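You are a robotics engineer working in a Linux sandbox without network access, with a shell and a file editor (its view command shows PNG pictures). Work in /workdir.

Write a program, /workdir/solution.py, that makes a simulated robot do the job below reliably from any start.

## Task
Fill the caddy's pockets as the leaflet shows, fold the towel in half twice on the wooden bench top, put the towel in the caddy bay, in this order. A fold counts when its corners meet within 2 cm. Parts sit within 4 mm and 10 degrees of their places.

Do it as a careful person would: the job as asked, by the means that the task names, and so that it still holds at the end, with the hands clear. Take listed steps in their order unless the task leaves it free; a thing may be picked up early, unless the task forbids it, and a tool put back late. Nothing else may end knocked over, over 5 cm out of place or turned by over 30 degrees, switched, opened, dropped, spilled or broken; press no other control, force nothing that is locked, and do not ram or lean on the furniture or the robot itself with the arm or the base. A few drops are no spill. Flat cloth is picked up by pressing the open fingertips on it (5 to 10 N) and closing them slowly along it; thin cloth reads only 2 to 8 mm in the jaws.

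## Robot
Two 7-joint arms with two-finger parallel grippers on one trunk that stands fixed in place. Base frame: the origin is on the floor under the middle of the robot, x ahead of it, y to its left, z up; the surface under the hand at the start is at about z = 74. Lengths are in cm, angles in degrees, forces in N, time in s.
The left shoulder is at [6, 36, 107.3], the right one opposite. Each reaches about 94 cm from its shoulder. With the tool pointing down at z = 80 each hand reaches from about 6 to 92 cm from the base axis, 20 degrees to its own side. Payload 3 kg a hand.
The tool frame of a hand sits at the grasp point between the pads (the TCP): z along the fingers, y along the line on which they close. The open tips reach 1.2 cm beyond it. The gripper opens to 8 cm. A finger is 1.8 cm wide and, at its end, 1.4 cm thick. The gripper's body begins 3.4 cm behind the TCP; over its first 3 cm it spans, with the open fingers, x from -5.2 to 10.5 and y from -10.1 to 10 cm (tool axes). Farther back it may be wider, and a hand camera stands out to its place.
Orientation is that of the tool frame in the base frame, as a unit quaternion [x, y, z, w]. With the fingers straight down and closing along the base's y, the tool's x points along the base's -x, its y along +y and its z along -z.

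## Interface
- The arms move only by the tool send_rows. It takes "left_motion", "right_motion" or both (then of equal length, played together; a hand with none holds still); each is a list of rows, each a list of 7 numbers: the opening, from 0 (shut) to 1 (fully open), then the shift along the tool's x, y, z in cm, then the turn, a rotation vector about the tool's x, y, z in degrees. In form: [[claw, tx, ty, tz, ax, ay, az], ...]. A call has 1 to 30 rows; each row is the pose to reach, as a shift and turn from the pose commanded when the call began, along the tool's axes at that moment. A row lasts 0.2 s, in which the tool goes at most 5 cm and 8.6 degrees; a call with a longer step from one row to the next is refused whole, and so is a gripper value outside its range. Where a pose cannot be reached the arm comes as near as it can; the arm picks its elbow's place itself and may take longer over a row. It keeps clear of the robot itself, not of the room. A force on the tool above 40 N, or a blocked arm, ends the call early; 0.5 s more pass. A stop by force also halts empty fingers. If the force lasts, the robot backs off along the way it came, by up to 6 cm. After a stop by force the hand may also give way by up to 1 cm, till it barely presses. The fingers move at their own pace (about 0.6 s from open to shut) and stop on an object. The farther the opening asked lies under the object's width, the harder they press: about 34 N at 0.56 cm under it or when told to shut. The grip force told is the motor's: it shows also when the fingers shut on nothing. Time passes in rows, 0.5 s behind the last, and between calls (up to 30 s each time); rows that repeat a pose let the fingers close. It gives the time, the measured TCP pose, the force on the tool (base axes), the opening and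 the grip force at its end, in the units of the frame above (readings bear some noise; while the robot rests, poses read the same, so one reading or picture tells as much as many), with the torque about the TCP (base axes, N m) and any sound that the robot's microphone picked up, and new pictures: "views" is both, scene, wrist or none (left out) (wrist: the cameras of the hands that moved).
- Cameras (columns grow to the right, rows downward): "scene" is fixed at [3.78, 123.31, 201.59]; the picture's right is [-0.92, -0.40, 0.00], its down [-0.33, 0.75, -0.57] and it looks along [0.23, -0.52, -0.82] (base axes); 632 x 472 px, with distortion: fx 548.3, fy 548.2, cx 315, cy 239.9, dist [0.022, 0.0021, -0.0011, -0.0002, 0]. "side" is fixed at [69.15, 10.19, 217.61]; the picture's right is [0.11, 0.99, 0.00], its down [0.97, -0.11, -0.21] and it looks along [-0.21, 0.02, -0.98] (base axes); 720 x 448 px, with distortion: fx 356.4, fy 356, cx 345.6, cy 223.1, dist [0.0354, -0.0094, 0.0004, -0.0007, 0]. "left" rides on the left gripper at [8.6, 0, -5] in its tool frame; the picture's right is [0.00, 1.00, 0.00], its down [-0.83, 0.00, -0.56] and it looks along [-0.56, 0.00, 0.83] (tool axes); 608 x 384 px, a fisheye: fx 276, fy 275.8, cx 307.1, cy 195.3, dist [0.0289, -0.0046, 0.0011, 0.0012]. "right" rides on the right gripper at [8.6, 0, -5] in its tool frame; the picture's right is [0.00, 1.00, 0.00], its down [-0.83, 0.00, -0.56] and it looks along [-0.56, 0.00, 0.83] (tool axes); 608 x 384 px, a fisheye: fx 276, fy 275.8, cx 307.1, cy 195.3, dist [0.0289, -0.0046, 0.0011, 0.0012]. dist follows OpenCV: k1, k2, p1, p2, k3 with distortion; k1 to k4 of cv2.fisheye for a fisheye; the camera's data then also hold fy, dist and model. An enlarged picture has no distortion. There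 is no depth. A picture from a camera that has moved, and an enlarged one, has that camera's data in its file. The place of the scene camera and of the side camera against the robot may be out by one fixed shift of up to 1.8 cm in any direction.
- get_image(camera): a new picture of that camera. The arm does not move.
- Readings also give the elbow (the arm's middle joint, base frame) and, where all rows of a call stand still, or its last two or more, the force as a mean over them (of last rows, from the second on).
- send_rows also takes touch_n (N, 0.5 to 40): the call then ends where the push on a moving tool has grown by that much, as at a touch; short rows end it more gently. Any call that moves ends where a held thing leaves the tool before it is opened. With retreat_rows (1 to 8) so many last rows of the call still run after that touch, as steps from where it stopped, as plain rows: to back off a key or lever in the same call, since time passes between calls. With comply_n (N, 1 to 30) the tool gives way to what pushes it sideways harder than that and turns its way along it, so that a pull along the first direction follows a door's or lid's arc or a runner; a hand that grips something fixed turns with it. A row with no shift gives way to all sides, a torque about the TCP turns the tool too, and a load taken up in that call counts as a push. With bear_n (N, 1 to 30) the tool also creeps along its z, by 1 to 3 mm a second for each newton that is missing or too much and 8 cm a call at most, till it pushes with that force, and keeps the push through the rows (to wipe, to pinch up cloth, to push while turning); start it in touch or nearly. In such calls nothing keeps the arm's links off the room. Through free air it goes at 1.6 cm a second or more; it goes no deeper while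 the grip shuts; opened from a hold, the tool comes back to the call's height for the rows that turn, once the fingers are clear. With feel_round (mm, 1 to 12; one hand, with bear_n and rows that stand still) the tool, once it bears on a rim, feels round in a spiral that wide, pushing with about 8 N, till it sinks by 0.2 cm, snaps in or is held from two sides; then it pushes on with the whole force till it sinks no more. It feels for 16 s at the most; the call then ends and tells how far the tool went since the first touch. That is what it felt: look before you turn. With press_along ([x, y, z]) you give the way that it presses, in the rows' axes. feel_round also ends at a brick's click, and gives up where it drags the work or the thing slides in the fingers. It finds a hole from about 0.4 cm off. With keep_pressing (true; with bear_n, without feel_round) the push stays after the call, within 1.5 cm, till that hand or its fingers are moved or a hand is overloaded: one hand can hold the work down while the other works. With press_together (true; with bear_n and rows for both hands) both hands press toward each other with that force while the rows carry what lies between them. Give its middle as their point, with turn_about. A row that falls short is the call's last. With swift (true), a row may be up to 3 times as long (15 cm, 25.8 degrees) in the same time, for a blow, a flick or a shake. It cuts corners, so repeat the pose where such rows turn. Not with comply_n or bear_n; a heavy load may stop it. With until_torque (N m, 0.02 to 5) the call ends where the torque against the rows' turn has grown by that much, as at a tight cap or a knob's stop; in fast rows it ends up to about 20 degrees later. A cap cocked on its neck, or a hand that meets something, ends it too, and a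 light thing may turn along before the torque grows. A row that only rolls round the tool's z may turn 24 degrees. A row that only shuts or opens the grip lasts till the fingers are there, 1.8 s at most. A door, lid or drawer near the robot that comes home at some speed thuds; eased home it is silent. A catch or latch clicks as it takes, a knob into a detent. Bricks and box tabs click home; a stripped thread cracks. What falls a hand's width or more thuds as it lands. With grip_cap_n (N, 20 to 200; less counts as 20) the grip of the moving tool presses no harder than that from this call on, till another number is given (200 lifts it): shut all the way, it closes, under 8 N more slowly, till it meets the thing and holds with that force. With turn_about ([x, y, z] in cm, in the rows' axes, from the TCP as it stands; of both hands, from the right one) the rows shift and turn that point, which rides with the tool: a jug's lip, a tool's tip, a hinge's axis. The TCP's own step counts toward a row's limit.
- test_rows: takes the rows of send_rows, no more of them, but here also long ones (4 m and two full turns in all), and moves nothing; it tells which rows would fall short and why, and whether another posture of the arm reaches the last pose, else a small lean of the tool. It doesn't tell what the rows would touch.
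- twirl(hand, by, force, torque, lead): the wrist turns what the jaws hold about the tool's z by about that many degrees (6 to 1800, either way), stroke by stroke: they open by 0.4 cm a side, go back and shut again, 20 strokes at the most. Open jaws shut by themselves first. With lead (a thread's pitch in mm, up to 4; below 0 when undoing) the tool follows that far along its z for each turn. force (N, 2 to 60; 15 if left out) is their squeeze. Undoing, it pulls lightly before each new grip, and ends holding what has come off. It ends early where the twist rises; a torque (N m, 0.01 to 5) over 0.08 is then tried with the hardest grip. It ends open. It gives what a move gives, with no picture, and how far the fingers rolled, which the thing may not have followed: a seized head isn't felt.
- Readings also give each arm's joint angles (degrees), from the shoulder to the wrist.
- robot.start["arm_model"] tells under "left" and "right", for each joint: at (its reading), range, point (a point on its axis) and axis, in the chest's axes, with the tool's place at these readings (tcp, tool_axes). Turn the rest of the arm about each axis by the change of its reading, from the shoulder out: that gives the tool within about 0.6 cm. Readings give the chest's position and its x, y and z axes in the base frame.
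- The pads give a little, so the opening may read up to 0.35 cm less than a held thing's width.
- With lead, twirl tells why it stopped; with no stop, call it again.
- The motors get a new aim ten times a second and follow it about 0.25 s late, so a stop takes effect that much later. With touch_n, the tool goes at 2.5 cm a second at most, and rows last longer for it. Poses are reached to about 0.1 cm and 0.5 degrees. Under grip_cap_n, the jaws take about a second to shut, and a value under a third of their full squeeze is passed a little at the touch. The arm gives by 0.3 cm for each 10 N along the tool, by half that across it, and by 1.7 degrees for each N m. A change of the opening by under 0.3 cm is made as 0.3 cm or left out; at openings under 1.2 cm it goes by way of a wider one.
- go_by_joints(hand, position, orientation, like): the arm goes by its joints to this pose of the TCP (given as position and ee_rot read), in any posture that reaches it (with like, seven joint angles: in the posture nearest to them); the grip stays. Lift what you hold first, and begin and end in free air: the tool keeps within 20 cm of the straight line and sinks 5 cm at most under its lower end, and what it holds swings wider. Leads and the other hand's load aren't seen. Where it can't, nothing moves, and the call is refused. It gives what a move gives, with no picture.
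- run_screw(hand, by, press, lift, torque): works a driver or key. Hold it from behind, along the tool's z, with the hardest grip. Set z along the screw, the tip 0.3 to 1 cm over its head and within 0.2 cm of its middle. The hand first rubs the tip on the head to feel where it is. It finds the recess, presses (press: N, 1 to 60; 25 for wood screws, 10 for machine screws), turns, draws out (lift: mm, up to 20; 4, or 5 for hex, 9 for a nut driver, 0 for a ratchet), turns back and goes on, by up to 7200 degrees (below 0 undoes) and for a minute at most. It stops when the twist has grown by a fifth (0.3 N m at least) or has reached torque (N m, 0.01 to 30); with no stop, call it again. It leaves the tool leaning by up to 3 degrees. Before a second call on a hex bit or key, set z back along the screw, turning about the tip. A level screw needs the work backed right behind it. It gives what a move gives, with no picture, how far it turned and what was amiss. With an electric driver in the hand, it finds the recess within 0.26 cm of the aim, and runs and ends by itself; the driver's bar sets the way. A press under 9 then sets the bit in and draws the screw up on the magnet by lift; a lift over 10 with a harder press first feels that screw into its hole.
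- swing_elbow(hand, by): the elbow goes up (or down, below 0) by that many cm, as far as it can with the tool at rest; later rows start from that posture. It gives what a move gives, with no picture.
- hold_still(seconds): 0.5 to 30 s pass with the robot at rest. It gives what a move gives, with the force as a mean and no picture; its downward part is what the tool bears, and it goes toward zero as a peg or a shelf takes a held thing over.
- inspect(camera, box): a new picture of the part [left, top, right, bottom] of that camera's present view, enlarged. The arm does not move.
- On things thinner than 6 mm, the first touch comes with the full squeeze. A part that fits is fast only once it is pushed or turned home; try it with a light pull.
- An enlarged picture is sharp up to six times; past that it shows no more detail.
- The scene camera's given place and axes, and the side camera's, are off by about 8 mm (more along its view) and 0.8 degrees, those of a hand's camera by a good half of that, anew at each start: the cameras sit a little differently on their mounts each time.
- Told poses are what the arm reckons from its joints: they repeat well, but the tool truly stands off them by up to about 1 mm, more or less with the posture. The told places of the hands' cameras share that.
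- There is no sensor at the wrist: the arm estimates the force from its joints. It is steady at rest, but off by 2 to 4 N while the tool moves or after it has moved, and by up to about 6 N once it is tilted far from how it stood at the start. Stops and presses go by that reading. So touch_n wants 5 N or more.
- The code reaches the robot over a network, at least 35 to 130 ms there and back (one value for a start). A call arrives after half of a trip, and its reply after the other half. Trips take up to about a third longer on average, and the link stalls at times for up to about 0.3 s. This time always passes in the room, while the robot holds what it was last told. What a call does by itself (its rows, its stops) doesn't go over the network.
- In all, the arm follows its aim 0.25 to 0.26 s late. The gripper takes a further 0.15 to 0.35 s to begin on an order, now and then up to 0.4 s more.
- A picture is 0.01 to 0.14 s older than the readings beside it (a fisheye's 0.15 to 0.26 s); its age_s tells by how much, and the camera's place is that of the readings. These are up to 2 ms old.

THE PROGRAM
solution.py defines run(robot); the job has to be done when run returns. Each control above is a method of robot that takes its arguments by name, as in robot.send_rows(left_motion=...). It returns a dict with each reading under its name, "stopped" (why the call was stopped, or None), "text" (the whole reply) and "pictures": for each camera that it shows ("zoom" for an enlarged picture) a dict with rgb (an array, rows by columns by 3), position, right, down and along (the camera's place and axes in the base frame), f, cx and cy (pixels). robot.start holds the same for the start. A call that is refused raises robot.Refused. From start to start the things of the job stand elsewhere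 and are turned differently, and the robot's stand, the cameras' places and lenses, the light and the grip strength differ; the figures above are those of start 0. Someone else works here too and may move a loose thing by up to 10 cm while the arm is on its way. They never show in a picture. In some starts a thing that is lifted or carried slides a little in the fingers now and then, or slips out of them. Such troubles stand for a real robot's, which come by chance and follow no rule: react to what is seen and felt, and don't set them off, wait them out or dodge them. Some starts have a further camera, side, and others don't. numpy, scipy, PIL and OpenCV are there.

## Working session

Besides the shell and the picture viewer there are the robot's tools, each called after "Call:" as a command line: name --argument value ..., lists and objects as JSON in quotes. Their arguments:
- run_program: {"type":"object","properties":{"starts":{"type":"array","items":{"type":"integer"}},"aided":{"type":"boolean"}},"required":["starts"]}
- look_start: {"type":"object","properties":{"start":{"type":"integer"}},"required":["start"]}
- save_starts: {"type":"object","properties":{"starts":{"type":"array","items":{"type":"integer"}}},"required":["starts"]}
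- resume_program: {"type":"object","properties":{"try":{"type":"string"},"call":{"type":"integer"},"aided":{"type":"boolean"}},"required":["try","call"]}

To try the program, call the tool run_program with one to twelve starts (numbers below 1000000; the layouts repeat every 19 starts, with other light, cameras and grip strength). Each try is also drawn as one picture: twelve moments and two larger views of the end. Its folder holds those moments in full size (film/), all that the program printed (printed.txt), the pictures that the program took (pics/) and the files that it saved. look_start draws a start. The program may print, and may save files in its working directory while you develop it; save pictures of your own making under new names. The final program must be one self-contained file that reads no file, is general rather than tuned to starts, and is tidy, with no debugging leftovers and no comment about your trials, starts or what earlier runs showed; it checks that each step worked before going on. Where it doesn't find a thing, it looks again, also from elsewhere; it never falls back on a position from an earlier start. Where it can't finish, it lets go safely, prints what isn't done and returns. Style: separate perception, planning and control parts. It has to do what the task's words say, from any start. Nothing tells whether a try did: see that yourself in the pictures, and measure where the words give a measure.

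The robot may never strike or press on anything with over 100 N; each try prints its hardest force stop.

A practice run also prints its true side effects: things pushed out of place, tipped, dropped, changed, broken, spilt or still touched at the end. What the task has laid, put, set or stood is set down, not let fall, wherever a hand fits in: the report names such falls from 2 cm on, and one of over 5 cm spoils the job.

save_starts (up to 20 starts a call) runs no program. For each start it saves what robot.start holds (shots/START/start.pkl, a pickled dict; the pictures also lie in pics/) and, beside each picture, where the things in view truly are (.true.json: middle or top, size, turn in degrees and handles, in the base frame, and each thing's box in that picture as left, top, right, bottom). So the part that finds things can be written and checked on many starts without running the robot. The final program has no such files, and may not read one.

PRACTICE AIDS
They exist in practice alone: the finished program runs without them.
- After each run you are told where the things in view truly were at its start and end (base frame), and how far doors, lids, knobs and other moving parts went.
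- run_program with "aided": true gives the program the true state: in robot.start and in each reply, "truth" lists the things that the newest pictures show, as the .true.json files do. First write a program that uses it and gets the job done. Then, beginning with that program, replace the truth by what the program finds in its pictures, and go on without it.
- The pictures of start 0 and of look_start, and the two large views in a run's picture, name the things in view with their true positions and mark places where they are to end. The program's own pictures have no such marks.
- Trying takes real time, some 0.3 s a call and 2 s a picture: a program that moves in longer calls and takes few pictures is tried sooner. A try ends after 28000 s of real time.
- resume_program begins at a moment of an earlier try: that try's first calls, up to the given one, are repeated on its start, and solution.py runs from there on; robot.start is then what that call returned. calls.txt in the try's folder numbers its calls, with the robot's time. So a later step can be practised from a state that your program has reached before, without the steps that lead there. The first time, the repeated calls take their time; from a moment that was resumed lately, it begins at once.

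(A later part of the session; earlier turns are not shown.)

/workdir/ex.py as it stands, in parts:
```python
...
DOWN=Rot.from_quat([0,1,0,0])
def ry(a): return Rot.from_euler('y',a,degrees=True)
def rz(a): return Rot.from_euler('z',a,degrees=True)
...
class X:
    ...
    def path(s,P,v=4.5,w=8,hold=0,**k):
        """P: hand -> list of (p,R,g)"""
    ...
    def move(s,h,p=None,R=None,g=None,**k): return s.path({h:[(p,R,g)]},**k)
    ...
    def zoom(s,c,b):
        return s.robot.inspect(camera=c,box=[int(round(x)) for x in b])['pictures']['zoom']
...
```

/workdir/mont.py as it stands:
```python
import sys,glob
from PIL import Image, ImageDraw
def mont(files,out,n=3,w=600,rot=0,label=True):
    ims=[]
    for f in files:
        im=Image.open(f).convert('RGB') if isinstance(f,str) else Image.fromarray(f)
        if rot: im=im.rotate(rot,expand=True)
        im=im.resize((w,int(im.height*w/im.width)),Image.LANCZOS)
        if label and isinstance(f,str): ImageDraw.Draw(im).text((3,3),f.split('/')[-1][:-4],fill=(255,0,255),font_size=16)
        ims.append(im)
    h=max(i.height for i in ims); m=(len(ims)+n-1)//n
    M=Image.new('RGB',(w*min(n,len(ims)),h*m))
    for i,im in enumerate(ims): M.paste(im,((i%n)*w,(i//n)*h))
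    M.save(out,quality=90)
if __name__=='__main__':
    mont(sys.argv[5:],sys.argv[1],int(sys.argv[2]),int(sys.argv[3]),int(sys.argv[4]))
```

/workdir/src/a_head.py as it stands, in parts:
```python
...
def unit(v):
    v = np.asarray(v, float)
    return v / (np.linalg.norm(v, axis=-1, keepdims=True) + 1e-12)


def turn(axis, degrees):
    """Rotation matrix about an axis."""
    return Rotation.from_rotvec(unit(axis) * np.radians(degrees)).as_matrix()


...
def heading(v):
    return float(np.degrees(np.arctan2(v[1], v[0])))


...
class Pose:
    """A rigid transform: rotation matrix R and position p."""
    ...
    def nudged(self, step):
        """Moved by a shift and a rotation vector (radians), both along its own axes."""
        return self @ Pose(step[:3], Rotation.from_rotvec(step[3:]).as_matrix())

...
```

View /workdir/v/a.jpg

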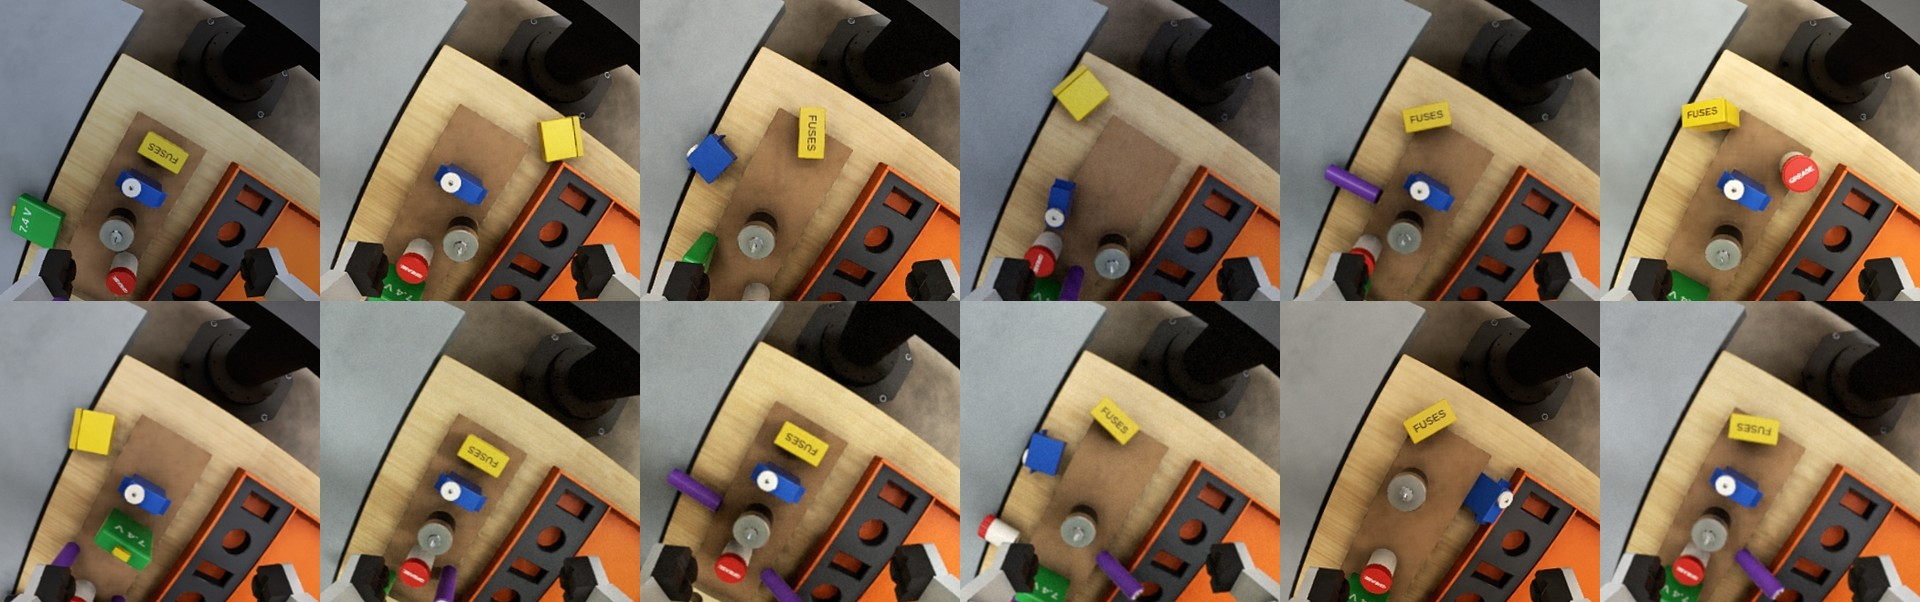

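```bash
cd /workdir; cat > src/b_models.py <<'E'


# ======================================================================================
# Models: the shapes of the hand and of the things
# ======================================================================================

TABLE = 74.0            # height of the bench tops
TIP = 1.2               # the finger tips reach this far beyond the TCP
OPEN = 8.0              # widest opening of the jaws


@dataclass(eq=False)
class Solid:
    """A convex piece of a model, with the colour class that it shows (None: no telling colour)."""
    corners: np.ndarray
    colour: str = None
    facing: np.ndarray = None       # a flat patch is seen from this side only
    holes: tuple = ()


def box(x, y, z, colour=None, facing=None):
    spans = [s if isinstance(s, tuple) else (-s / 2, s / 2) for s in (x, y, z)]
    return Solid(np.unique(list(itertools.product(*spans)), axis=0).astype(float), colour, facing)


def cylinder(diameter, z, colour=None, x=0.0, facing=None):
    angles = np.linspace(0, 2 * np.pi, 24, endpoint=False)
    ring = [(x + diameter / 2 * np.cos(a), diameter / 2 * np.sin(a), h) for h in set(z) for a in angles]
    return Solid(np.array(ring), colour, facing)


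def disc(diameter, z, colour, x=0.0):
    return cylinder(diameter, (z, z), colour, x, facing=Z)


def hand_boxes(opening):
    """The gripper as boxes (low corner, high corner) in the tool frame; the fingers come first."""
    h = opening / 2
    finger = [((-0.9, h, -1.0), (0.9, h + 1.4, TIP)),
              ((-1.1, h + 0.3, -2.2), (1.1, h + 2.0, -1.0)),
              ((-1.1, h + 0.6, -3.6), (1.1, h + 2.6, -2.2))]
    mirrored = [((lo[0], -hi[1], lo[2]), (hi[0], -lo[1], hi[2])) for lo, hi in finger]
    body = [((-2.4, -10.1, -5.0), (2.4, 10.1, -3.4)),
            ((-3.2, -10.4, -11.0), (3.2, 10.4, -5.0)),
            ((-5.2, -3.0, -9.0), (0.0, 3.0, -3.5)),
            ((0.0, -2.0, -10.0), (10.5, 2.0, -3.5)),
            ((-5.0, -5.0, -30.0), (5.0, 5.0, -11.0))]
    return np.array(finger + mirrored + body, float)


CADDY_SIZE = vec(30.6, 28.4, 3.0)
CADDY = [box(30.6, 28.4, (0.0, 3.0), 'orange'),
         box(29.8, (-13.8, -6.2), (2.8, 2.8), 'foam', facing=Z)]
E
cat > src/c_view.py <<'E'


# ======================================================================================
# Perception: pictures, colours and outlines
# ======================================================================================

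WOOD_RGB = vec(220, 200, 155)       # pictures are balanced so that the bench shows this colour


def ramp(value, low, high):
    return np.clip((value - low) / (high - low), 0, 1)


def colour_map(rgb, name):
    """How much each pixel looks like a colour class, from 0 to 1."""
    r, g, b = np.moveaxis(rgb, -1, 0)
    top = rgb.max(-1)
    scale = top + 20
    chroma = (top - rgb.min(-1)) / scale
    if name == 'green':
        return ramp((g - np.maximum(r, b)) / scale, 0.04, 0.24)
    if name == 'blue':
        return ramp((b - r) / scale, 0.18, 0.42) * ramp((b - g) / scale, 0.08, 0.2) * ramp((g - r) / scale, -0.02, 0.06)
    if name == 'purple':
        return ramp((b - g) / scale, 0.1, 0.35) * ramp((r - g) / scale, 0.02, 0.1)
    if name == 'yellow':
        return ramp((g - b) / (g + 20), 0.36, 0.52) * ramp(g / (r + 1), 0.68, 0.78) * ramp(g / (r + 1), 1.25, 1.1)
    if name == 'red':
        return ramp((r - g) / scale, 0.3, 0.55) * ramp((g - b) / scale, 0.12, 0.05) * ramp((r - b) / scale, 0.2, 0.4)
    if name == 'orange':
        return ramp((r - g) / scale, 0.2, 0.42) * ramp((g - b) / scale, 0.04, 0.1)
    if name == 'foam':
        return ramp(top, 170, 100) * ramp((r - b) / scale, 0.45, 0.15)
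    if name == 'black':
        return ramp(top, 85, 45) * ramp(chroma, 0.5, 0.35)
    if name == 'white':
        return ramp(top, 90, 140) * ramp(chroma, 0.25, 0.14) * ramp((r - b) / scale, -0.05, 0.0)
    if name == 'grey':
        return ramp(top, 80, 110) * ramp(chroma, 0.25, 0.12)
    raise KeyError(name)


def sample(image, uv):
    """Bilinear lookup at pixel positions of any shape; zero outside the picture."""
    flat = np.asarray(uv, np.float32).reshape(-1, 2)
    spare = -len(flat) % 1024
    grid = np.vstack([flat, np.zeros((spare + 1024, 2), np.float32)]).reshape(-1, 1024, 2)
    values = cv2.remap(image, grid, None, cv2.INTER_LINEAR)
    return values.reshape(-1, *image.shape[2:])[:len(flat)].reshape(*np.shape(uv)[:-1], *image.shape[2:])


@dataclass
class Mount:
    """What has been learnt about a hand camera: its true seat and its colour balance."""
    error: np.ndarray = field(default_factory=lambda: np.zeros(6))
    gain: np.ndarray = field(default_factory=lambda: np.ones(3))


class View:
    """A hand camera's picture, with the geometry that ties it to the base frame."""

    def __init__(self, picture, mount, tool, opening):
        self.raw, self.mount, self.tool, self.opening = picture['rgb'], mount, tool, opening
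        u, _, vt = np.linalg.svd(np.array([picture['right'], picture['down'], picture['along']]).T)
        self.told = Pose(picture['position'], u @ vt)
        self.centre = vec(picture['cx'], picture['cy'])
        self.focal = vec(picture['f'], picture.get('fy', picture['f']))
        self.fisheye = picture['dist'] if picture.get('model') == 'fisheye' else None
        self.refresh()

    def refresh(self):
        """Take over the mount's present calibration."""
        self.pose = self.told.nudged(self.mount.error)
        self.rgb = cv2.GaussianBlur((self.raw * self.mount.gain).astype(np.float32), (0, 0), 0.6)
        self.maps = {}

    def _bend(self, angle):
        return angle * np.polyval([*self.fisheye[::-1], 1], angle * angle)

    def project(self, points, pose=None):
        pose = pose or self.pose
        local = (np.asarray(points, float) - pose.p) @ pose.R
        xy, z = local[..., :2], local[..., 2:]
        if self.fisheye is None:
            return self.centre + self.focal * xy / np.maximum(z, 1e-3)
        radius = np.sqrt((xy * xy).sum(-1, keepdims=True)) + 1e-9
        return self.centre + self.focal * xy / radius * self._bend(np.minimum(np.arctan2(radius, z), 1.5))

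    def rays(self, uv):
        xy = (np.asarray(uv, float) - self.centre) / self.focal
        if self.fisheye is None:
            return unit(np.concatenate([xy, np.ones_like(xy[..., :1])], -1)) @ self.pose.R.T
        radius = np.linalg.norm(xy, axis=-1, keepdims=True) + 1e-9
        angles = np.linspace(0, 1.5, 300)
        angle = np.interp(radius, self._bend(angles), angles)
        return np.concatenate([xy / radius * np.sin(angle), np.cos(angle)], -1) @ self.pose.R.T

    def on_plane(self, uv, z):
        rays = self.rays(uv)
        return self.pose.p + rays * (z - self.pose.p[2]) / np.minimum(rays[..., 2:], -1e-3)

    def pixels_per_cm(self, point):
        return self.focal[0] / np.linalg.norm(point - self.pose.p)

    def colour(self, name):
        if name not in self.maps:
            self.maps[name] = colour_map(self.rgb, name).astype(np.float32) * self.clear
        return self.maps[name]

    @property
    def clear(self):
        """1 where the picture shows the room, 0 where it shows the hand or lies outside the lens."""
        if 'clear' not in self.maps:
            rows, cols = self.raw.shape[:2]
            uv = np.stack(np.meshgrid(np.arange(1.5, cols, 4), np.arange(1.5, rows, 4)), -1)
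            rays = self.rays(uv) @ self.tool.R
            eye = self.tool.inv()(self.pose.p)
            hidden = np.zeros(uv.shape[:2], bool)
            for low, high in hand_boxes(self.opening)[:7]:
                near, far = (low - 0.15 - eye) / rays, (high + 0.15 - eye) / rays
                enter, leave = np.minimum(near, far).max(-1), np.maximum(near, far).min(-1)
                hidden |= (enter < leave) & (leave > 0)
            if self.fisheye is not None:
                hidden |= np.linalg.norm(uv - self.centre, axis=-1) > 0.485 * cols
            self.maps['clear'] = 1 - cv2.resize(hidden.astype(np.float32), (cols, rows))
        return self.maps['clear']


def balance_colours(view):
    """Set the camera's gains from the wooden bench, which fills much of the view."""
    r, g, b = np.moveaxis(view.raw.astype(float) + 1, -1, 0)
    wood = (r > 120) & (abs(g / r - 0.9) < 0.08) & (abs(b / g - 0.76) < 0.12) & (view.clear > 0.5)
    if wood.sum() > 2000:
        view.mount.gain = WOOD_RGB / np.median(view.raw[wood], axis=0)
        view.refresh()


def outline(solid, pose, view, spacing):
    """Points along a solid's outline (model frame), their pixels and the outward normals there."""
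    corners = pose(solid.corners)
    sight = unit(corners.mean(0) - view.pose.p)
    if solid.facing is not None and pose.R @ solid.facing @ sight > -0.15:
        return None
    across = unit(np.cross(sight, view.pose.R[:, 1]))
    local = (corners - view.pose.p) @ np.array([across, np.cross(across, sight), sight]).T
    if local[:, 2].min() < 1:
        return None
    ring = solid.corners[cv2.convexHull((local[:, :2] / local[:, 2:]).astype(np.float32), returnPoints=False)[:, 0]]
    edges = np.roll(ring, -1, 0) - ring
    lengths = np.linalg.norm(np.cross(edges @ pose.R.T, sight), axis=1) + 1e-9
    ends = np.cumsum(lengths)
    along = np.arange(spacing / 2, ends[-1], spacing)
    index = np.searchsorted(ends, along)
    points = ring[index] + edges[index] * (1 - (ends[index] - along) / lengths[index])[:, None]
    uv = view.project(pose(points))
    tangent = unit(view.project(pose(points + 0.01 * edges[index])) - uv)
    normal = tangent[:, ::-1] * (1, -1)
    if (normal * (uv - uv.mean(0))).sum() < 0:
        normal = -normal
    return points, uv, normal


def find_edges(view, colour, uv, normal, reach):
    """Along each normal, the offset (pixels) at which the colour class ends, and how clearly it does."""
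    step = max(reach / 12, 0.5)
    width = max(int(2.0 / step), 2)
    count = int(reach / step) + 1
    offsets = np.arange(-count - width, count + width + 1) * step
    line = uv[:, None] + normal[:, None] * offsets[:, None]
    kernel = np.r_[np.ones(width), 0, -np.ones(width)] / width
    response = ndimage.correlate1d(sample(view.colour(colour), line), kernel)[:, width:-width]
    response *= ndimage.minimum_filter1d(sample(view.clear, line), 2 * width + 1)[:, width:-width] > 0.9
    offsets = offsets[width:-width]
    best = np.argmax(response * (1 - 0.4 * (offsets / offsets[-1]) ** 2), axis=1)
    contrast = response[np.arange(len(uv)), best] * (best > 0) * (best < len(offsets) - 1)
    # The class boundary is only near the true edge: settle on the steepest change of colour.
    fine = np.arange(-2.5, 2.6, 0.5) * max(step, 1.0)
    colours = sample(view.rgb, uv[:, None] + normal[:, None] * (offsets[best, None] + fine)[..., None])
    change = unit(colours[:, -1] - colours[:, 0])
    slope = np.maximum(np.einsum('ijk,ik->ij', np.diff(colours, axis=1), change), 0) ** 2 + 1e-9
    return offsets[best] + slope @ (fine[1:] + fine[:-1]) / 2 / slope.sum(1), contrast


def match_outlines(solids, pose, view, reach, spacing):
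    """Pair a model's outlines with colour edges: (model points, normals, edge pixels, contrasts)."""
    found = []
    pixels = max(reach * view.pixels_per_cm(pose.p), 2.5)
    for solid in solids:
        drawn = outline(solid, pose, view, spacing) if solid.colour else None
        if drawn is not None and len(drawn[0]):
            points, uv, normal = drawn
            offset, contrast = find_edges(view, solid.colour, uv, normal, pixels)
            keep = contrast > 0.3
            found.append((points[keep], normal[keep], (uv + normal * offset[:, None])[keep], contrast[keep]))
    empty = (np.zeros((0, 3)), np.zeros((0, 2)), np.zeros((0, 2)), np.zeros(0))
    return [np.concatenate(column) for column in zip(empty, *found)]


def fit_outlines(solids, state, views, reaches, spacing, prior):
    """Move a model till its outlines lie on the pictures' colour edges.

    state(x) gives the model's pose and the cameras' poses for a parameter vector x; prior(x) gives
    further residuals, in pixels. Returns x and the number of outline points that lie on an edge.
    """
    x, support = np.zeros(state.size), 0
    for reach in reaches:
        pose, cameras = state(x)
        for view, camera in zip(views, cameras):
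            view.pose = camera
        matches = [match_outlines(solids, pose, view, reach, spacing) for view in views]
        contrast = np.concatenate([m[3] for m in matches])
        scale = np.concatenate([np.full(len(m[0]), max(0.3 * reach * v.pixels_per_cm(pose.p), 0.6))
                                for m, v in zip(matches, views)])

        def misfit(x):
            pose, cameras = state(x)
            return np.concatenate([((v.project(pose(m[0]), c) - m[2]) * m[1]).sum(1)
                                   for m, v, c in zip(matches, views, cameras)] + [prior(x)])

        error = misfit(x)
        slope = np.array([(misfit(x + 1e-4 * e) - error) / 1e-4 for e in np.eye(len(x))]).T
        step, weight = np.zeros(len(x)), np.ones(len(error))
        for _ in range(4):
            left = (error + slope @ step)[:len(scale)]
            weight[:len(scale)] = contrast / (1 + (left / scale) ** 2) * np.minimum(1, 1.5 / scale) ** 2
            step = -np.linalg.solve(slope.T * weight @ slope + 1e-6 * np.eye(len(x)), slope.T * weight @ error)
        x, support = x + step, int((abs(left) < 2 * scale).sum())
    return x, support
E
cat > t5.py <<'E'
for f in 'a_head b_models c_view'.split(): exec(open(f'src/{f}.py').read())
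from mont import mont
def mk(d,h,m): return View(d['pictures'][h],m,Pose(d[h+'_position'],Rotation.from_quat(d[h+'_ee_rot']).as_matrix()),d[h+'_width'])
def calibrate(views,guess):
    def state(x): return Pose(guess.p+[x[0],x[1],0],turn(Z,np.degrees(x[2]))@guess.R),[v.told.nudged(x[3:]) for v in views]
    state.size=9
    x,n=fit_outlines(CADDY,state,views,[2.5,2,1.5,1,.7,.4,.25,.2,.15],.5,lambda x:x[3:]/[.5,.5,.5,.01,.01,.01])
    views[0].mount.error=x[3:]
    for v in views: v.refresh()
    return state(x)[0],n
def draw(v,items,k=1,col=(0,255,255)):
    im=cv2.resize(v.raw,None,fx=k,fy=k,interpolation=cv2.INTER_CUBIC)
    for solids,pose in items:
        for s in solids:
            o=outline(s,pose,v,.12)
            if o is not None:
                for u in o[1]: cv2.circle(im,tuple(np.round((u+.5)*k-.5).astype(int)),0,col,-1)
    return im
def load(n,h='right'):
    D=pickle.load(open(f'runs/029_start{n}/data.pkl','rb')); m=Mount(); V=[mk(d,h,m) for d in D]; balance_colours(V[0])
    for v in V: v.refresh()
    T=list({(t['name'],tuple(t['centre'])):t for d in D for t in d['truth'] if 'centre' in t}.values())
    c=[t for t in T if t['name']=='pit caddy'][0]['centre']; pose,k=calibrate(V,Pose([c[0]+.5,c[1]-.5,74])); return V,T,pose,k,c
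NS=(19,20,21,22,23,24,25,27,28,29,31,33)
if __name__=='__main__':
  for n in NS:
    for h in('right','left'):
        t=time.time(); V,T,pose,k,c=load(n,h); e=V[0].mount.error
        print(n,h,e[:3],np.degrees(e[3:]),k,pose.p[:2]-c[:2],round(heading(pose.R[:,0]),2),round(time.time()-t,1))
  V,T,pose,k,c=load(29); v=V[2]
  mont([draw(v,[(CADDY,pose)])]+[(np.dstack([v.colour(c) for c in cs])*200+55*v.clear[...,None]).astype(np.uint8) for cs in(('red','green','blue'),('orange','yellow','purple'),('black','white','foam'))],'v/a.jpg',2,700)
E
python3 t5.py
```

```text
19 right [ 0.24 -0.02 -1.38] [-0.06  0.45  0.08] 1184 [-0.13  0.19] 0.19 0.4
19 left [-0.33  0.7   0.61] [0.01 0.58 0.16] 724 [-0.08 -0.2 ] 0.03 0.4
20 right [ 0.08  0.33 -0.07] [-0.06  0.45 -0.39] 1155 [0.04 0.22] -0.18 0.4
20 left [-0.16  0.24  0.38] [ 0.26  0.27 -0.37] 754 [ 0.18 -0.29] 0.34 0.4
21 right [-0.63 -0.14  1.02] [-0.02  0.99 -0.23] 1106 [-0.05  0.02] 0.56 0.4
21 left [-0.53  0.09  0.71] [-0.22  0.54 -0.02] 651 [ 0.13 -0.13] 0.3 0.5
22 right [-0.08 -0.35 -0.17] [-0.11  0.05  0.31] 1187 [0.02 0.17] -0.35 0.4
22 left [-0.55  0.4  -0.31] [-0.24 -0.01 -0.46] 751 [ 0.08 -0.29] 0.16 0.4
23 right [-0.49 -0.55 -1.14] [-0.33  0.03  0.07] 1187 [0.   0.08] -0.08 0.4
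23 left [-0.16  0.05  0.73] [ 0.06 -0.04 -0.22] 748 [ 0.08 -0.29] -0.03 0.4
24 right [-0.1 -0.2  0.2] [-0.14  0.18  0.01] 1175 [0.   0.18] -0.13 0.4
24 left [-0.07 -0.09 -0.95] [-0.56  0.16 -0.66] 739 [ 0.25 -0.36] 0.63 0.4
25 right [ 0.04 -0.52 -0.39] [ 0.   -0.11  0.45] 1129 [0.06 0.09] -0.25 0.4
25 left [-0.18  0.09 -1.09] [ 0.16  0.5  -0.05] 764 [ 0.26 -0.34] 0.31 0.4
27 right [ 0.34 -0.52 -0.84] [-0.28  0.23  0.02] 1176 [-0.05  0.09] -0.03 0.4
27 left [0.45 0.1  0.01] [-0.29 -0.15 -0.46] 769 [ 0.66 -0.22] 0.74 0.4
28 right [0.32 0.27 0.46] [-0.79  0.57  0.22] 1115 [-0.06  0.15] 0.09 0.4
28 left [-0.09 -0.5   0.34] [-0.04 -0.09  0.2 ] 681 [-0.18 -0.2 ] -0.38 0.4
29 right [-0.03  0.04 -1.25] [-0.43  0.39 -0.03] 1151 [-0.1   0.13] 0.18 0.4
29 left [-0.22  0.28 -0.49] [ 0.01  0.56 -0.6 ] 781 [ 0.54 -0.26] 0.65 0.4
31 right [ 0.21 -0.83 -0.06] [-0.27  0.17  0.03] 1115 [-0.08  0.22] -0.04 0.5
31 left [ 0.22  0.26 -0.69] [-0.29 -0.11  0.93] 663 [-0.35 -0.38] -0.42 0.4
33 right [ 0.14 -0.22 -0.07] [-0.34  0.41 -0.12] 1126 [0.   0.08] -0.1 0.4
33 left [-0.48 -0.17 -0.84] [-0.4   0.11  0.08] 768 [ 0.39 -0.24] 0.72 0.4
```

View /workdir/v/a.jpg

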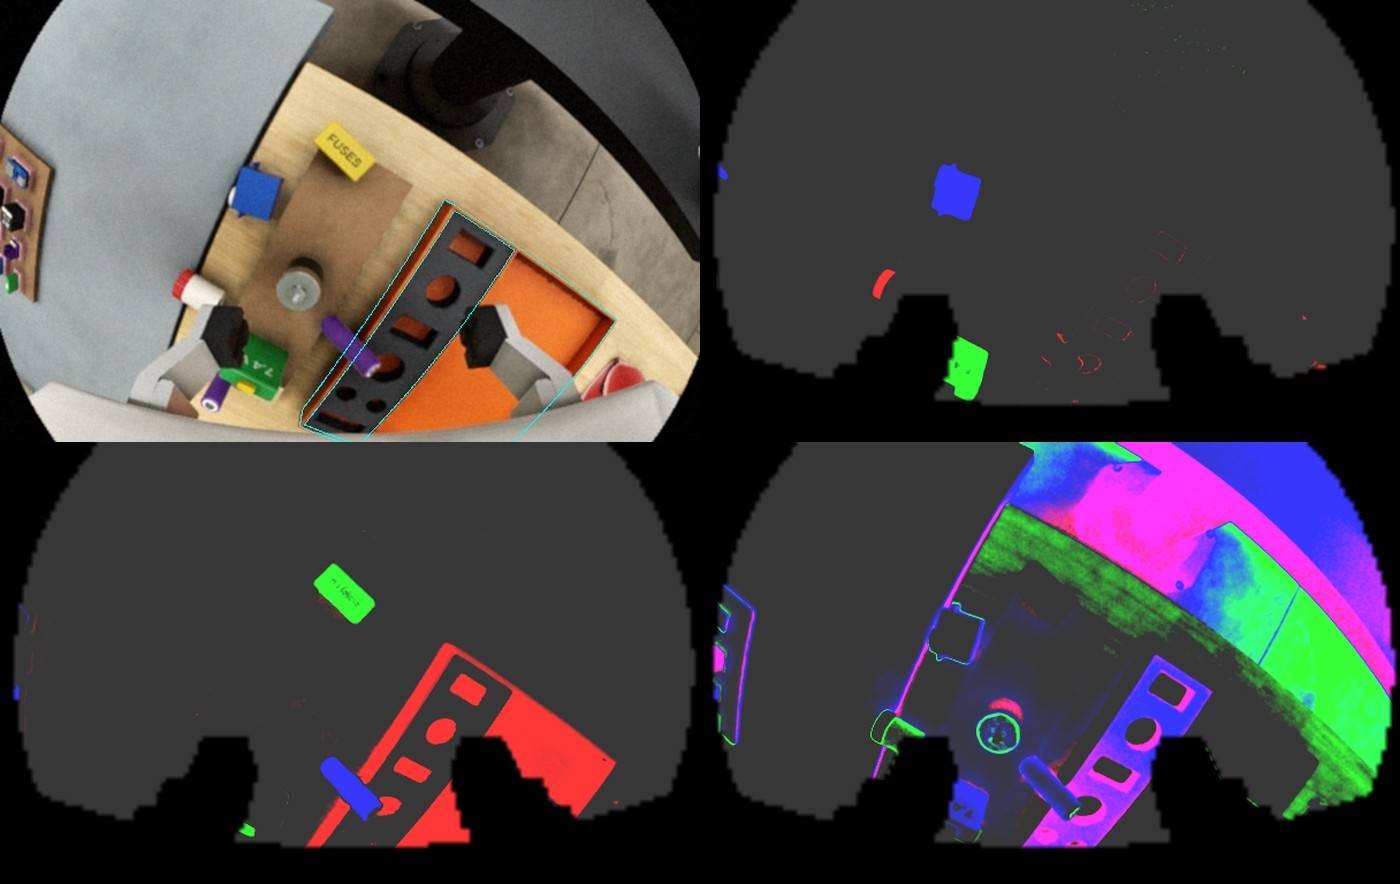

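```bash
cd /workdir; cat > t6.py <<'E'
from t5 import *
import t5
def zooms(n,V):
    K=V[0].told.inv()@V[0].tool; out=[]
    for t,z in pickle.load(open(f'runs/029_start{n}/zoom.pkl','rb')):
        v=View(z,V[0].mount,None,8); v.tool=v.told@K; out.append((t,v))
    return out
if __name__=='__main__':
  # joint fit of caddy dimensions over all starts
  data=[load(n) for n in NS]
  def model(d): return [box(d[0],d[1],(0.,d[2]),'orange'),box(d[3],(d[4],d[5]),(d[6],d[6]),'foam',facing=Z)]
  d0=np.array([30.6,28.4,3,29.8,-13.8,-6.2,2.8]); d=d0.copy()
  for it in range(3):
    A=np.zeros((7,7)); b=np.zeros(7); rs=[]
    for V,T,pose,k,c in data:
        t5.CADDY[:]=model(d); pose,_=calibrate(V,pose); M=[]
        for v in V:
            for i,s in enumerate(model(d)):
                m=match_outlines([s],pose,v,.25,.5); lo,hi=s.corners.min(0),s.corners.max(0); M.append((v,i,(m[0]-lo)/np.maximum(hi-lo,1e-9),m))
        def f(x):
            P=Pose(pose.p+[x[7],x[8],0],turn(Z,np.degrees(x[9]))@pose.R); S=model(d+x[:7]); o=[]
            for v,i,u,m in M:
                lo,hi=S[i].corners.min(0),S[i].corners.max(0); o.append(((v.project(P(lo+u*(hi-lo)),v.pose.nudged(x[10:]))-m[2])*m[1]).sum(1))
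            return np.concatenate(o)
        e=f(np.zeros(16)); J=np.array([(f(1e-4*k)-e)/1e-4 for k in np.eye(16)]).T; w=1/(1+(e/.7)**2); H=J.T*w@J; g=J.T*w@e; rs.append(np.median(abs(e)))
        A+=H[:7,:7]-H[:7,7:]@np.linalg.solve(H[7:,7:],H[7:,:7]); b+=g[:7]-H[:7,7:]@np.linalg.solve(H[7:,7:],g[7:])
    d=d-np.linalg.solve(A,b); print(d,np.array(rs))
  print([(calibrate(V,pose)[0].p[:2]-c[:2]).round(2).tolist() for V,T,pose,k,c in data])
  V,T,pose,k,c=load(29); Zs=[v for t,v in zooms(29,V) if not t]; rows=[]
  for grp in (Zs[:3],Zs[3:6]):
    k=60; xs,ys=np.meshgrid(np.arange(-15.6,15.6,1/k),np.arange(-14.6,-5.4,1/k)); P=pose(np.stack([xs,ys,xs*0+d[6]],-1)); im=np.zeros(xs.shape+(3,))
    for v,(a,b) in zip(grp,((-16,-5),(-5,5),(5,16))):
        m=(xs>=a)&(xs<b); im[m]=sample(v.raw,v.project(P))[m]
    im=(255*(im/255)**.55).astype(np.uint8)
    for x in range(-15,16): cv2.line(im,(int((x+15.6)*k),0),(int((x+15.6)*k),12),(0,255,255)); cv2.putText(im,str(x),(int((x+15.6)*k)-8,26),0,.45,(0,255,255))
    for x in range(-15,16):
        for y in range(-14,-5): cv2.circle(im,(int((x+15.6)*k),int((y+14.6)*k)),1,(0,255,255),-1)
    rows.append(im)
  cv2.imwrite('v/a.jpg',np.vstack(rows)[...,::-1])
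E
python3 t6.py
```

```text
[ 30.51  28.27   2.95  29.79 -13.71  -6.13   2.85] [0.4  0.36 0.35 0.35 0.36 0.3  0.34 0.4  0.42 0.33 0.36 0.45]
[ 30.44  28.22   2.94  29.78 -13.68  -6.11   2.86] [0.3  0.27 0.3  0.25 0.27 0.22 0.24 0.31 0.27 0.25 0.31 0.34]
[ 30.4   28.19   2.93  29.77 -13.66  -6.1    2.87] [0.3  0.26 0.28 0.24 0.27 0.22 0.25 0.3  0.27 0.25 0.3  0.33]
[[-0.18, 0.03], [-0.01, 0.05], [-0.03, -0.13], [0.01, 0.0], [-0.01, -0.07], [0.0, 0.01], [0.06, -0.07], [-0.03, -0.05], [-0.02, 0.01], [-0.12, -0.03], [-0.07, 0.06], [0.02, -0.06]]
```

View /workdir/v/a.jpg

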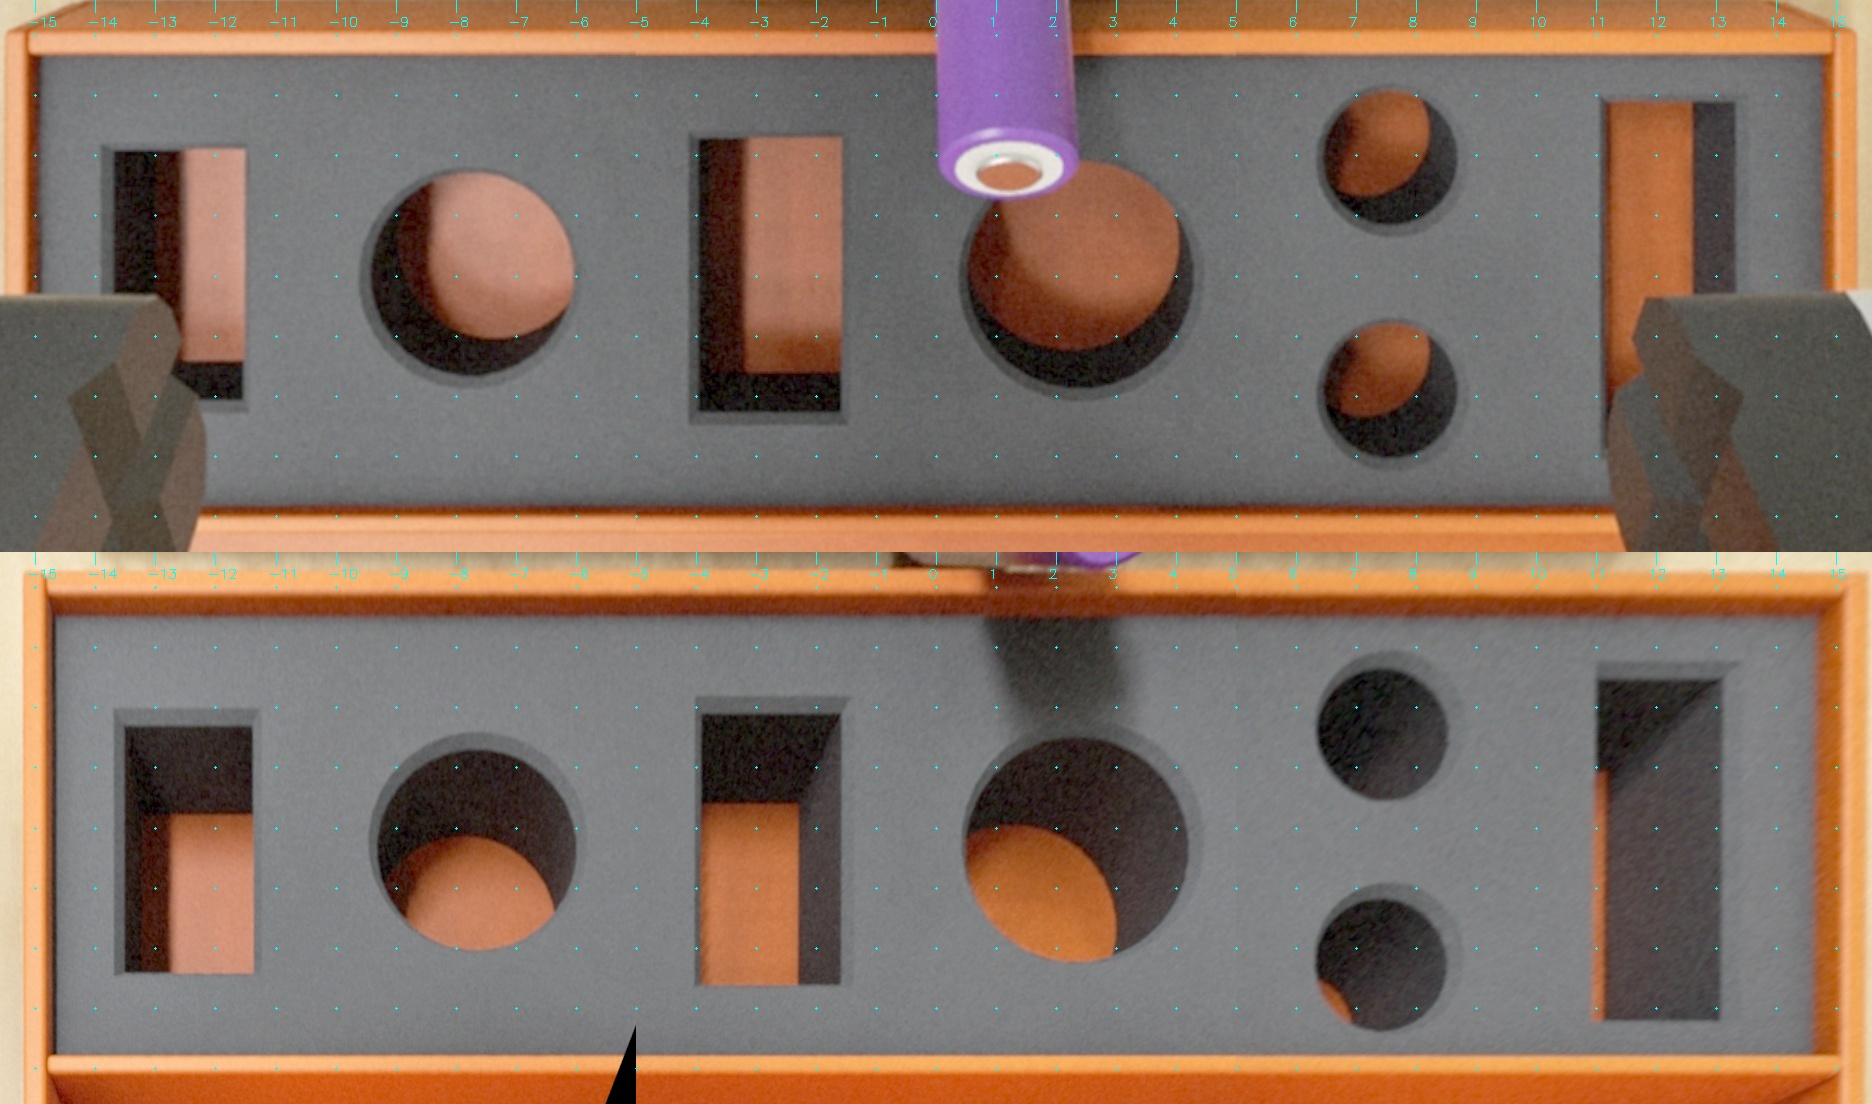

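```bash
cd /workdir; python3 - <<'E'
import re
s=open('src/b_models.py').read()
s=s.replace("""    holes: tuple = ()
""","""    depth: float = 0.0              # a flat patch may lie this deep under its rim
""")
s=s[:s.index('CADDY_SIZE')]+'''def well(x, y, size, rim, floor, colour):
    """The floor of a round (one size) or oblong (two sizes) recess."""
    solid = disc(size[0], rim, colour) if len(size) == 1 else box(*size, (rim, rim), colour, Z)
    return replace(solid, corners=solid.corners + (x, y, 0), depth=rim - floor)


CADDY_SIZE = vec(30.6, 28.4, 3.0)
CADDY = [box(30.6, 28.4, (0.0, 3.0), 'orange'), well(0, -10, (29.8, 7.6), 3.0, 2.6, 'foam')]
'''
open('src/b_models.py','w').write(s)
s=open('src/c_view.py').read()
s=s.replace("""    uv = view.project(pose(points))
    tangent""","""    if solid.depth:
        outward = np.cross(edges[index], Z)
        outward *= np.sign((outward * (points - ring.mean(0))).sum(1, keepdims=True))
        points[(outward * (points - pose.inv()(view.pose.p))).sum(1) > 0, 2] -= solid.depth
    uv = view.project(pose(points))
    tangent""")
s=s.replace("""    if (normal * (uv - uv.mean(0))).sum() < 0:
""","""    if (normal * (view.project(pose(points + solid.depth * Z * (points[:, 2:] < ring[0, 2]))) - uv.mean(0))).sum() < 0:
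""") if 0 else s
s=s.replace("""    if (normal * (uv - uv.mean(0))).sum() < 0:
        normal = -normal
    return points, uv, normal""","""    return points, uv, normal * np.sign(cv2.contourArea(view.project(pose(ring)).astype(np.float32), True))""")
s=s.replace("WOOD_RGB = vec(220, 200, 155)","WOOD_RGB = vec(215, 192, 140)")
open('src/c_view.py','w').write(s)
E
cat > t7.py <<'E'
from t6 import *
import sys
PK=[(-12.55,-10,2.15,4.15),(-7.7,-10,3.35),(-2.75,-10,2.35,4.55),(2.35,-10,3.75),(7.5,-11.9,2.2),(7.5,-8.1,2.2),(12.1,-10,2.1,5.7)]
def model(d):
    S=[box(d[0],d[1],(0.,d[2]),'orange'),well(0,d[4],(d[3],d[5]),d[7],d[6],'foam')]; i=10
    for p in PK: S.append(well(d[i],d[i+1],d[i+2:i+len(p)],d[8],d[9],'orange')); i+=len(p)
    return S
d=np.r_[30.6,28.4,3,29.8,-10,7.6,2.6,3.,2.45,.6,np.concatenate(PK)]; N=len(d); d0=d.copy()
mode=sys.argv[1]
data=[]
for n in ((19,29) if mode=='z' else NS):
    V,T,pose,k,c=load(n)
    if mode=='z': V=[v for t,v in zooms(n,V)]
    data.append([V,pose,c,np.zeros(1)])
for it in range(6):
    A=np.zeros((N,N)); b=np.zeros(N); rs=[]; back=[]
    for row in data:
        V,pose,c,bias=row; M=[]
        for v in V:
            for i,s in enumerate(model(d)):
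                m=match_outlines([s],pose,v,.3 if it<3 else .15,.5 if i<2 else .25); lo,hi=s.corners.min(0)-[0,0,s.depth],s.corners.max(0)
                if len(m[0]): M.append((v,i,(m[0]-lo)/np.maximum(hi-lo,1e-9),m))
        def f(x):
            P=Pose(pose.p+[x[N],x[N+1],0],turn(Z,np.degrees(x[N+2]))@pose.R); S=model(d+x[:N]); o=[]
            for v,i,u,m in M:
                lo,hi=S[i].corners.min(0)-[0,0,S[i].depth],S[i].corners.max(0); o.append((((v.project(P(lo+u*(hi-lo)),v.told.nudged(v.mount.error+x[N+3:]))-m[2])*m[1]).sum(1))/v.pixels_per_cm(pose.p)*10)
            return np.concatenate(o)
        e=f(np.zeros(N+9)); J=np.array([(f(1e-4*k)-e)/1e-4 for k in np.eye(N+9)]).T; w=1/(1+(e/.7)**2); H=J.T*w@J; g=J.T*w@e; rs.append(np.median(abs(e)))
        A+=H[:N,:N]-H[:N,N:]@np.linalg.solve(H[N:,N:],H[N:,:N]); b+=g[:N]-H[:N,N:]@np.linalg.solve(H[N:,N:],g[N:]); back.append((H,g))
    pr=np.full(N,1.); pr[[0,9]]=1e5 if len(sys.argv)>2 else 1
    s=-np.linalg.solve(A+np.diag(pr),b+pr*(d-d0)); d=d+s
    for row,(H,g) in zip(data,back):
        x=-np.linalg.solve(H[N:,N:],g[N:]+H[N:,:N]@s); row[1]=Pose(row[1].p+[x[0],x[1],0],turn(Z,np.degrees(x[2]))@row[1].R); m=row[0][0].mount; m.error=m.error+x[3:]
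        for v in row[0]: v.pose=v.told.nudged(m.error)
print(d[:10],d[10:],np.array(rs),sep='\n')
for V,pose,c,_ in data[:12]:
    if V is data[0][0] or V is data[-1][0] or V is data[-3%len(data)][0]: print(pose.p[:2]-c[:2],round(heading(pose.R[:,0]),2),V[0].mount.error[:3],np.degrees(V[0].mount.error[3:]))
E
python3 t7.py z; python3 t7.py z fix;  python3 t7.py s; python3 t7.py s fix
```

```text
[ 30.    28.26   2.93  29.2  -10.04   7.46   2.54   2.93   2.44   0.62]
[-12.35 -10.03   2.13   4.12  -7.55 -10.04   3.35  -2.65 -10.04   2.35   4.51   2.46 -10.03   3.76   7.57 -11.94   2.24   7.57  -8.12   2.24  12.18 -10.04   2.17   5.69]
[0.11 0.13]
[-0.04 -0.14] 0.03 [ 0.08 -0.1  -0.45] [-0.05  0.54  0.25]
[ 0.01 -0.21] -0.08 [ 0.05  0.26 -0.4 ] [ 0.11 -0.01  0.21]
[ 30.6   28.38   2.95  29.76 -10.01   7.61   2.56   2.97   2.47   0.6 ]
[-12.6  -10.     2.19   4.21  -7.69 -10.01   3.42  -2.7  -10.01   2.4    4.6    2.51 -10.     3.84   7.73 -11.95   2.28   7.73  -8.06   2.28  12.42 -10.     2.21   5.82]
[0.12 0.13]
[-0.03  0.02] 0.04 [ 0.08 -0.05 -1.12] [-0.    0.52  0.25]
[ 0.03 -0.05] -0.1 [ 0.06  0.31 -1.06] [ 0.16 -0.04  0.24]
[30.31 28.14  2.92 29.73 -9.89  7.61  2.83  3.01  2.48  0.63]
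[-12.59  -9.93   2.27   4.22  -7.69  -9.91   3.47  -2.68  -9.91   2.46   4.63   2.52  -9.91   3.85   7.71 -11.85   2.28   7.7   -7.95   2.29  12.41  -9.9    2.28   5.8 ]
[0.46 0.44 0.37 0.36 0.38 0.32 0.36 0.41 0.41 0.37 0.53 0.47]
[-0.2  -0.01] 0.33 [ 0.23 -0.01 -1.14] [-0.12  0.4  -0.12]
[-0.18 -0.11] 0.42 [-0.12  0.13 -0.98] [-0.31  0.43 -0.32]
[-0.01 -0.14] 0.01 [ 0.24 -0.13  0.13] [-0.2   0.11 -0.29]
[30.59 28.34  2.82 29.86 -9.95  7.65  2.79  2.97  2.46  0.6 ]
[-12.65 -10.     2.28   4.24  -7.74  -9.97   3.48  -2.71  -9.98   2.47   4.66   2.5   -9.97   3.87   7.7  -11.93   2.29   7.69  -8.01   2.31  12.42  -9.97   2.29   5.83]
[0.48 0.48 0.37 0.4  0.38 0.34 0.4  0.41 0.42 0.38 0.57 0.47]
[-0.16  0.1 ] 0.26 [ 0.25 -0.06 -1.25] [-0.14  0.38 -0.06]
[-0.16 -0.  ] 0.4 [-0.14  0.11 -1.1 ] [-0.28  0.45 -0.29]
[ 0.01 -0.04] -0.0 [ 0.19 -0.16  0.06] [-0.22  0.23 -0.28]
```

```bash
cd /workdir
cat > solution.py <<'E'
import sys; sys.path.insert(0,'/workdir')
from ex import *
AL=np.array([-.559,0,.829]); CO=np.array([8.6,0,-5])
def look(t,yaw,off,dist):
    R=rz(yaw)*ry(34-off)*DOWN
    return np.array(t,float)-dist*R.apply(AL)-R.apply(CO),R,1
def run(robot):
    x=X(robot); D=[]; yb=0
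    x.move('left',[50,48,105])
    for v in (look((50,-12,74),0,20,42),look((50,yb-11,76),-60,40,32),look((41,yb-12,76),30,12,27),look((50,yb-13,76),90,48,32),look((61,yb-12,76),130,15,27)):
        x.path({'right':[v]},hold=1,views='wrist'); a=x.r
        b=robot.get_image(camera='right'); robot.hold_still(seconds=1.5); c=robot.get_image(camera='right')
        z=robot.inspect(camera='right',box=[150,0,450,300]); z2=robot.inspect(camera='right',box=[100,40,500,240])
        D.append([dict(r) for r in (a,b,c,z,z2)])
    pickle.dump(D,open('data.pkl','wb'))
E
```

```text
(no output)
```

Call:
run_program --starts '[29]' --aided true

```text
start 29: the program ran to its end; ended at 25 s after 31 calls; force stops 0; side effects: none; picture: runs/030_start29/film.png
truly, at the start (base frame, cm): spare servo middle [43.5, -20.9, 75.0], turned 11.0 degrees; grease pot middle [55.8, -21.7, 75.6], turned -1.0 degrees; fuse case middle [36.2, -15.5, 77.3], turned 76.0 degrees; spare motor middle [47.7, -13.2, 78.5], turned -90.0 degrees; purple cell middle [51.6, -6.1, 77.5], turned -112.0 degrees; purple cell middle [62.9, -15.4, 78.6], turned -90.0 degrees; battery pack middle [58.0, -13.2, 78.7], turned -90.0 degrees; towel middle [47.7, 41.5, 76.1], its own corners [[51.8, 41.7, 74.1], [51.8, 52.9, 74.1], [53.7, 45.0, 77.9], [45.4, 34.4, 75.9]], 24% lying open; wooden bench top top [67.5, 37.0, 74.0], turned 90.0 degrees; caddy bay top [50.5, 13.0, 74.6], turned -90.0 degrees; spares board middle [50.5, -13.2, 75.2], turned -90.0 degrees; pit caddy middle [50.5, 9.1, 75.5], turned -90.0 degrees; pit kit leaflet middle [83.1, 22.3, 87.3], turned -98.0 degrees
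truly, at the end (base frame, cm): spare servo middle [43.5, -20.9, 75.0], turned 11.0 degrees; grease pot middle [55.8, -21.7, 75.6], turned -1.0 degrees; fuse case middle [36.2, -15.5, 77.3], turned 76.0 degrees; spare motor middle [47.7, -13.2, 78.5], turned -90.0 degrees; purple cell middle [51.6, -6.1, 77.5], turned -112.0 degrees; purple cell middle [62.9, -15.4, 78.6], turned -90.0 degrees; battery pack middle [58.0, -13.2, 78.7], turned -90.0 degrees; towel middle [47.7, 41.5, 76.1], its own corners [[51.8, 41.7, 74.1], [51.8, 52.9, 74.1], [53.7, 45.0, 77.9], [45.4, 34.4, 75.9]], 24% lying open; wooden bench top top [67.5, 37.0, 74.0], turned 90.0 degrees; caddy bay top [50.5, 13.0, 74.6], turned -90.0 degrees; spares board middle [50.5, -13.2, 75.2], turned -90.0 degrees; pit caddy middle [50.5, 9.1, 75.5], turned -90.0 degrees; folded team t-shirt middle [48.9, 77.7, 77.1], turned -89.0 degrees; team t-shirt middle [78.5, 60.8, 76.6], its own corners (two of the hem, then the upper outer ends) [[84.0, 63.1, 74.6], [81.4, 58.5, 74.2], [77.6, 64.2, 74.1], [78.6, 46.2, 74.7]], the middle of its top edge [74.5, 57.0, 74.2], 20% lying open; cube relay middle [62.7, -51.1, 76.9], turned -90.0 degrees; pit kit leaflet middle [83.1, 22.3, 87.3], turned -98.0 degrees
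```

```bash
cd /workdir; cat > t8.py <<'E'
from t5 import *
import t5
D=pickle.load(open('runs/030_start29/data.pkl','rb'))
PK=[(-12.6,-10,2.2,4.2),(-7.7,-10,3.4),(-2.7,-10,2.4,4.6),(2.5,-10,3.8),(7.7,-11.95,2.26),(7.7,-8.05,2.26),(12.4,-10,2.2,5.8)]
t5.CADDY[:]=CADDY[:2]+[well(p[0],p[1],p[2:],2.47,.6,'orange') for p in PK]
print([k for k in D[0][3]], D[0][4]['pictures']['zoom']['rgb'].shape)
for r in D:
    g=[cv2.cvtColor(a['pictures']['right']['rgb'],cv2.COLOR_RGB2GRAY) for a in r[:3]]
    P=cv2.goodFeaturesToTrack(g[2][:240],100,.02,10)
    print([a['time_s'] for a in r],[np.median(np.linalg.norm(cv2.calcOpticalFlowPyrLK(g[2],g[i],P,None)[0]-P,axis=2)).round(2) for i in(0,1)],r[0]['pictures']['right']['position']-r[2]['pictures']['right']['position'])
for i in range(5):
    m=Mount(); V=[]
    for r in D:
        d=r[2]; V.append(View(list(r[i]['pictures'].values())[0],m,Pose(d['right_position'],Rotation.from_quat(d['right_ee_rot']).as_matrix()),8))
    balance_colours(V[0]); [v.refresh() for v in V]
    pose,k=calibrate(V,Pose([50.5,9,74])); e=m.error
    rs=[]
    for v in V:
        mm=match_outlines(CADDY,pose,v,.2,.4); rs.append(np.median(abs(((v.project(pose(mm[0]))-mm[2])*mm[1]).sum(1)))/v.pixels_per_cm(pose.p)*10)
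    print(i,e[:3],np.degrees(e[3:]),k,pose,np.array(rs))
E
python3 t8.py
```

```text
['stopped', 'text', '1.51 times; it has an f, cx and cy of its own', 'truth', 'pictures'] (608, 608, 3)Traceback (most recent call last):
  File "/workdir/t8.py", line 10, in <module>
    print([a['time_s'] for a in r],[np.median(np.linalg.norm(cv2.calcOpticalFlowPyrLK(g[2],g[i],P,None)[0]-P,axis=2)).round(2) for i in(0,1)],r[0]['pictures']['right']['position']-r[2]['pictures']['right']['position'])
           ~^^^^^^^^^^
KeyError: 'time_s'
```

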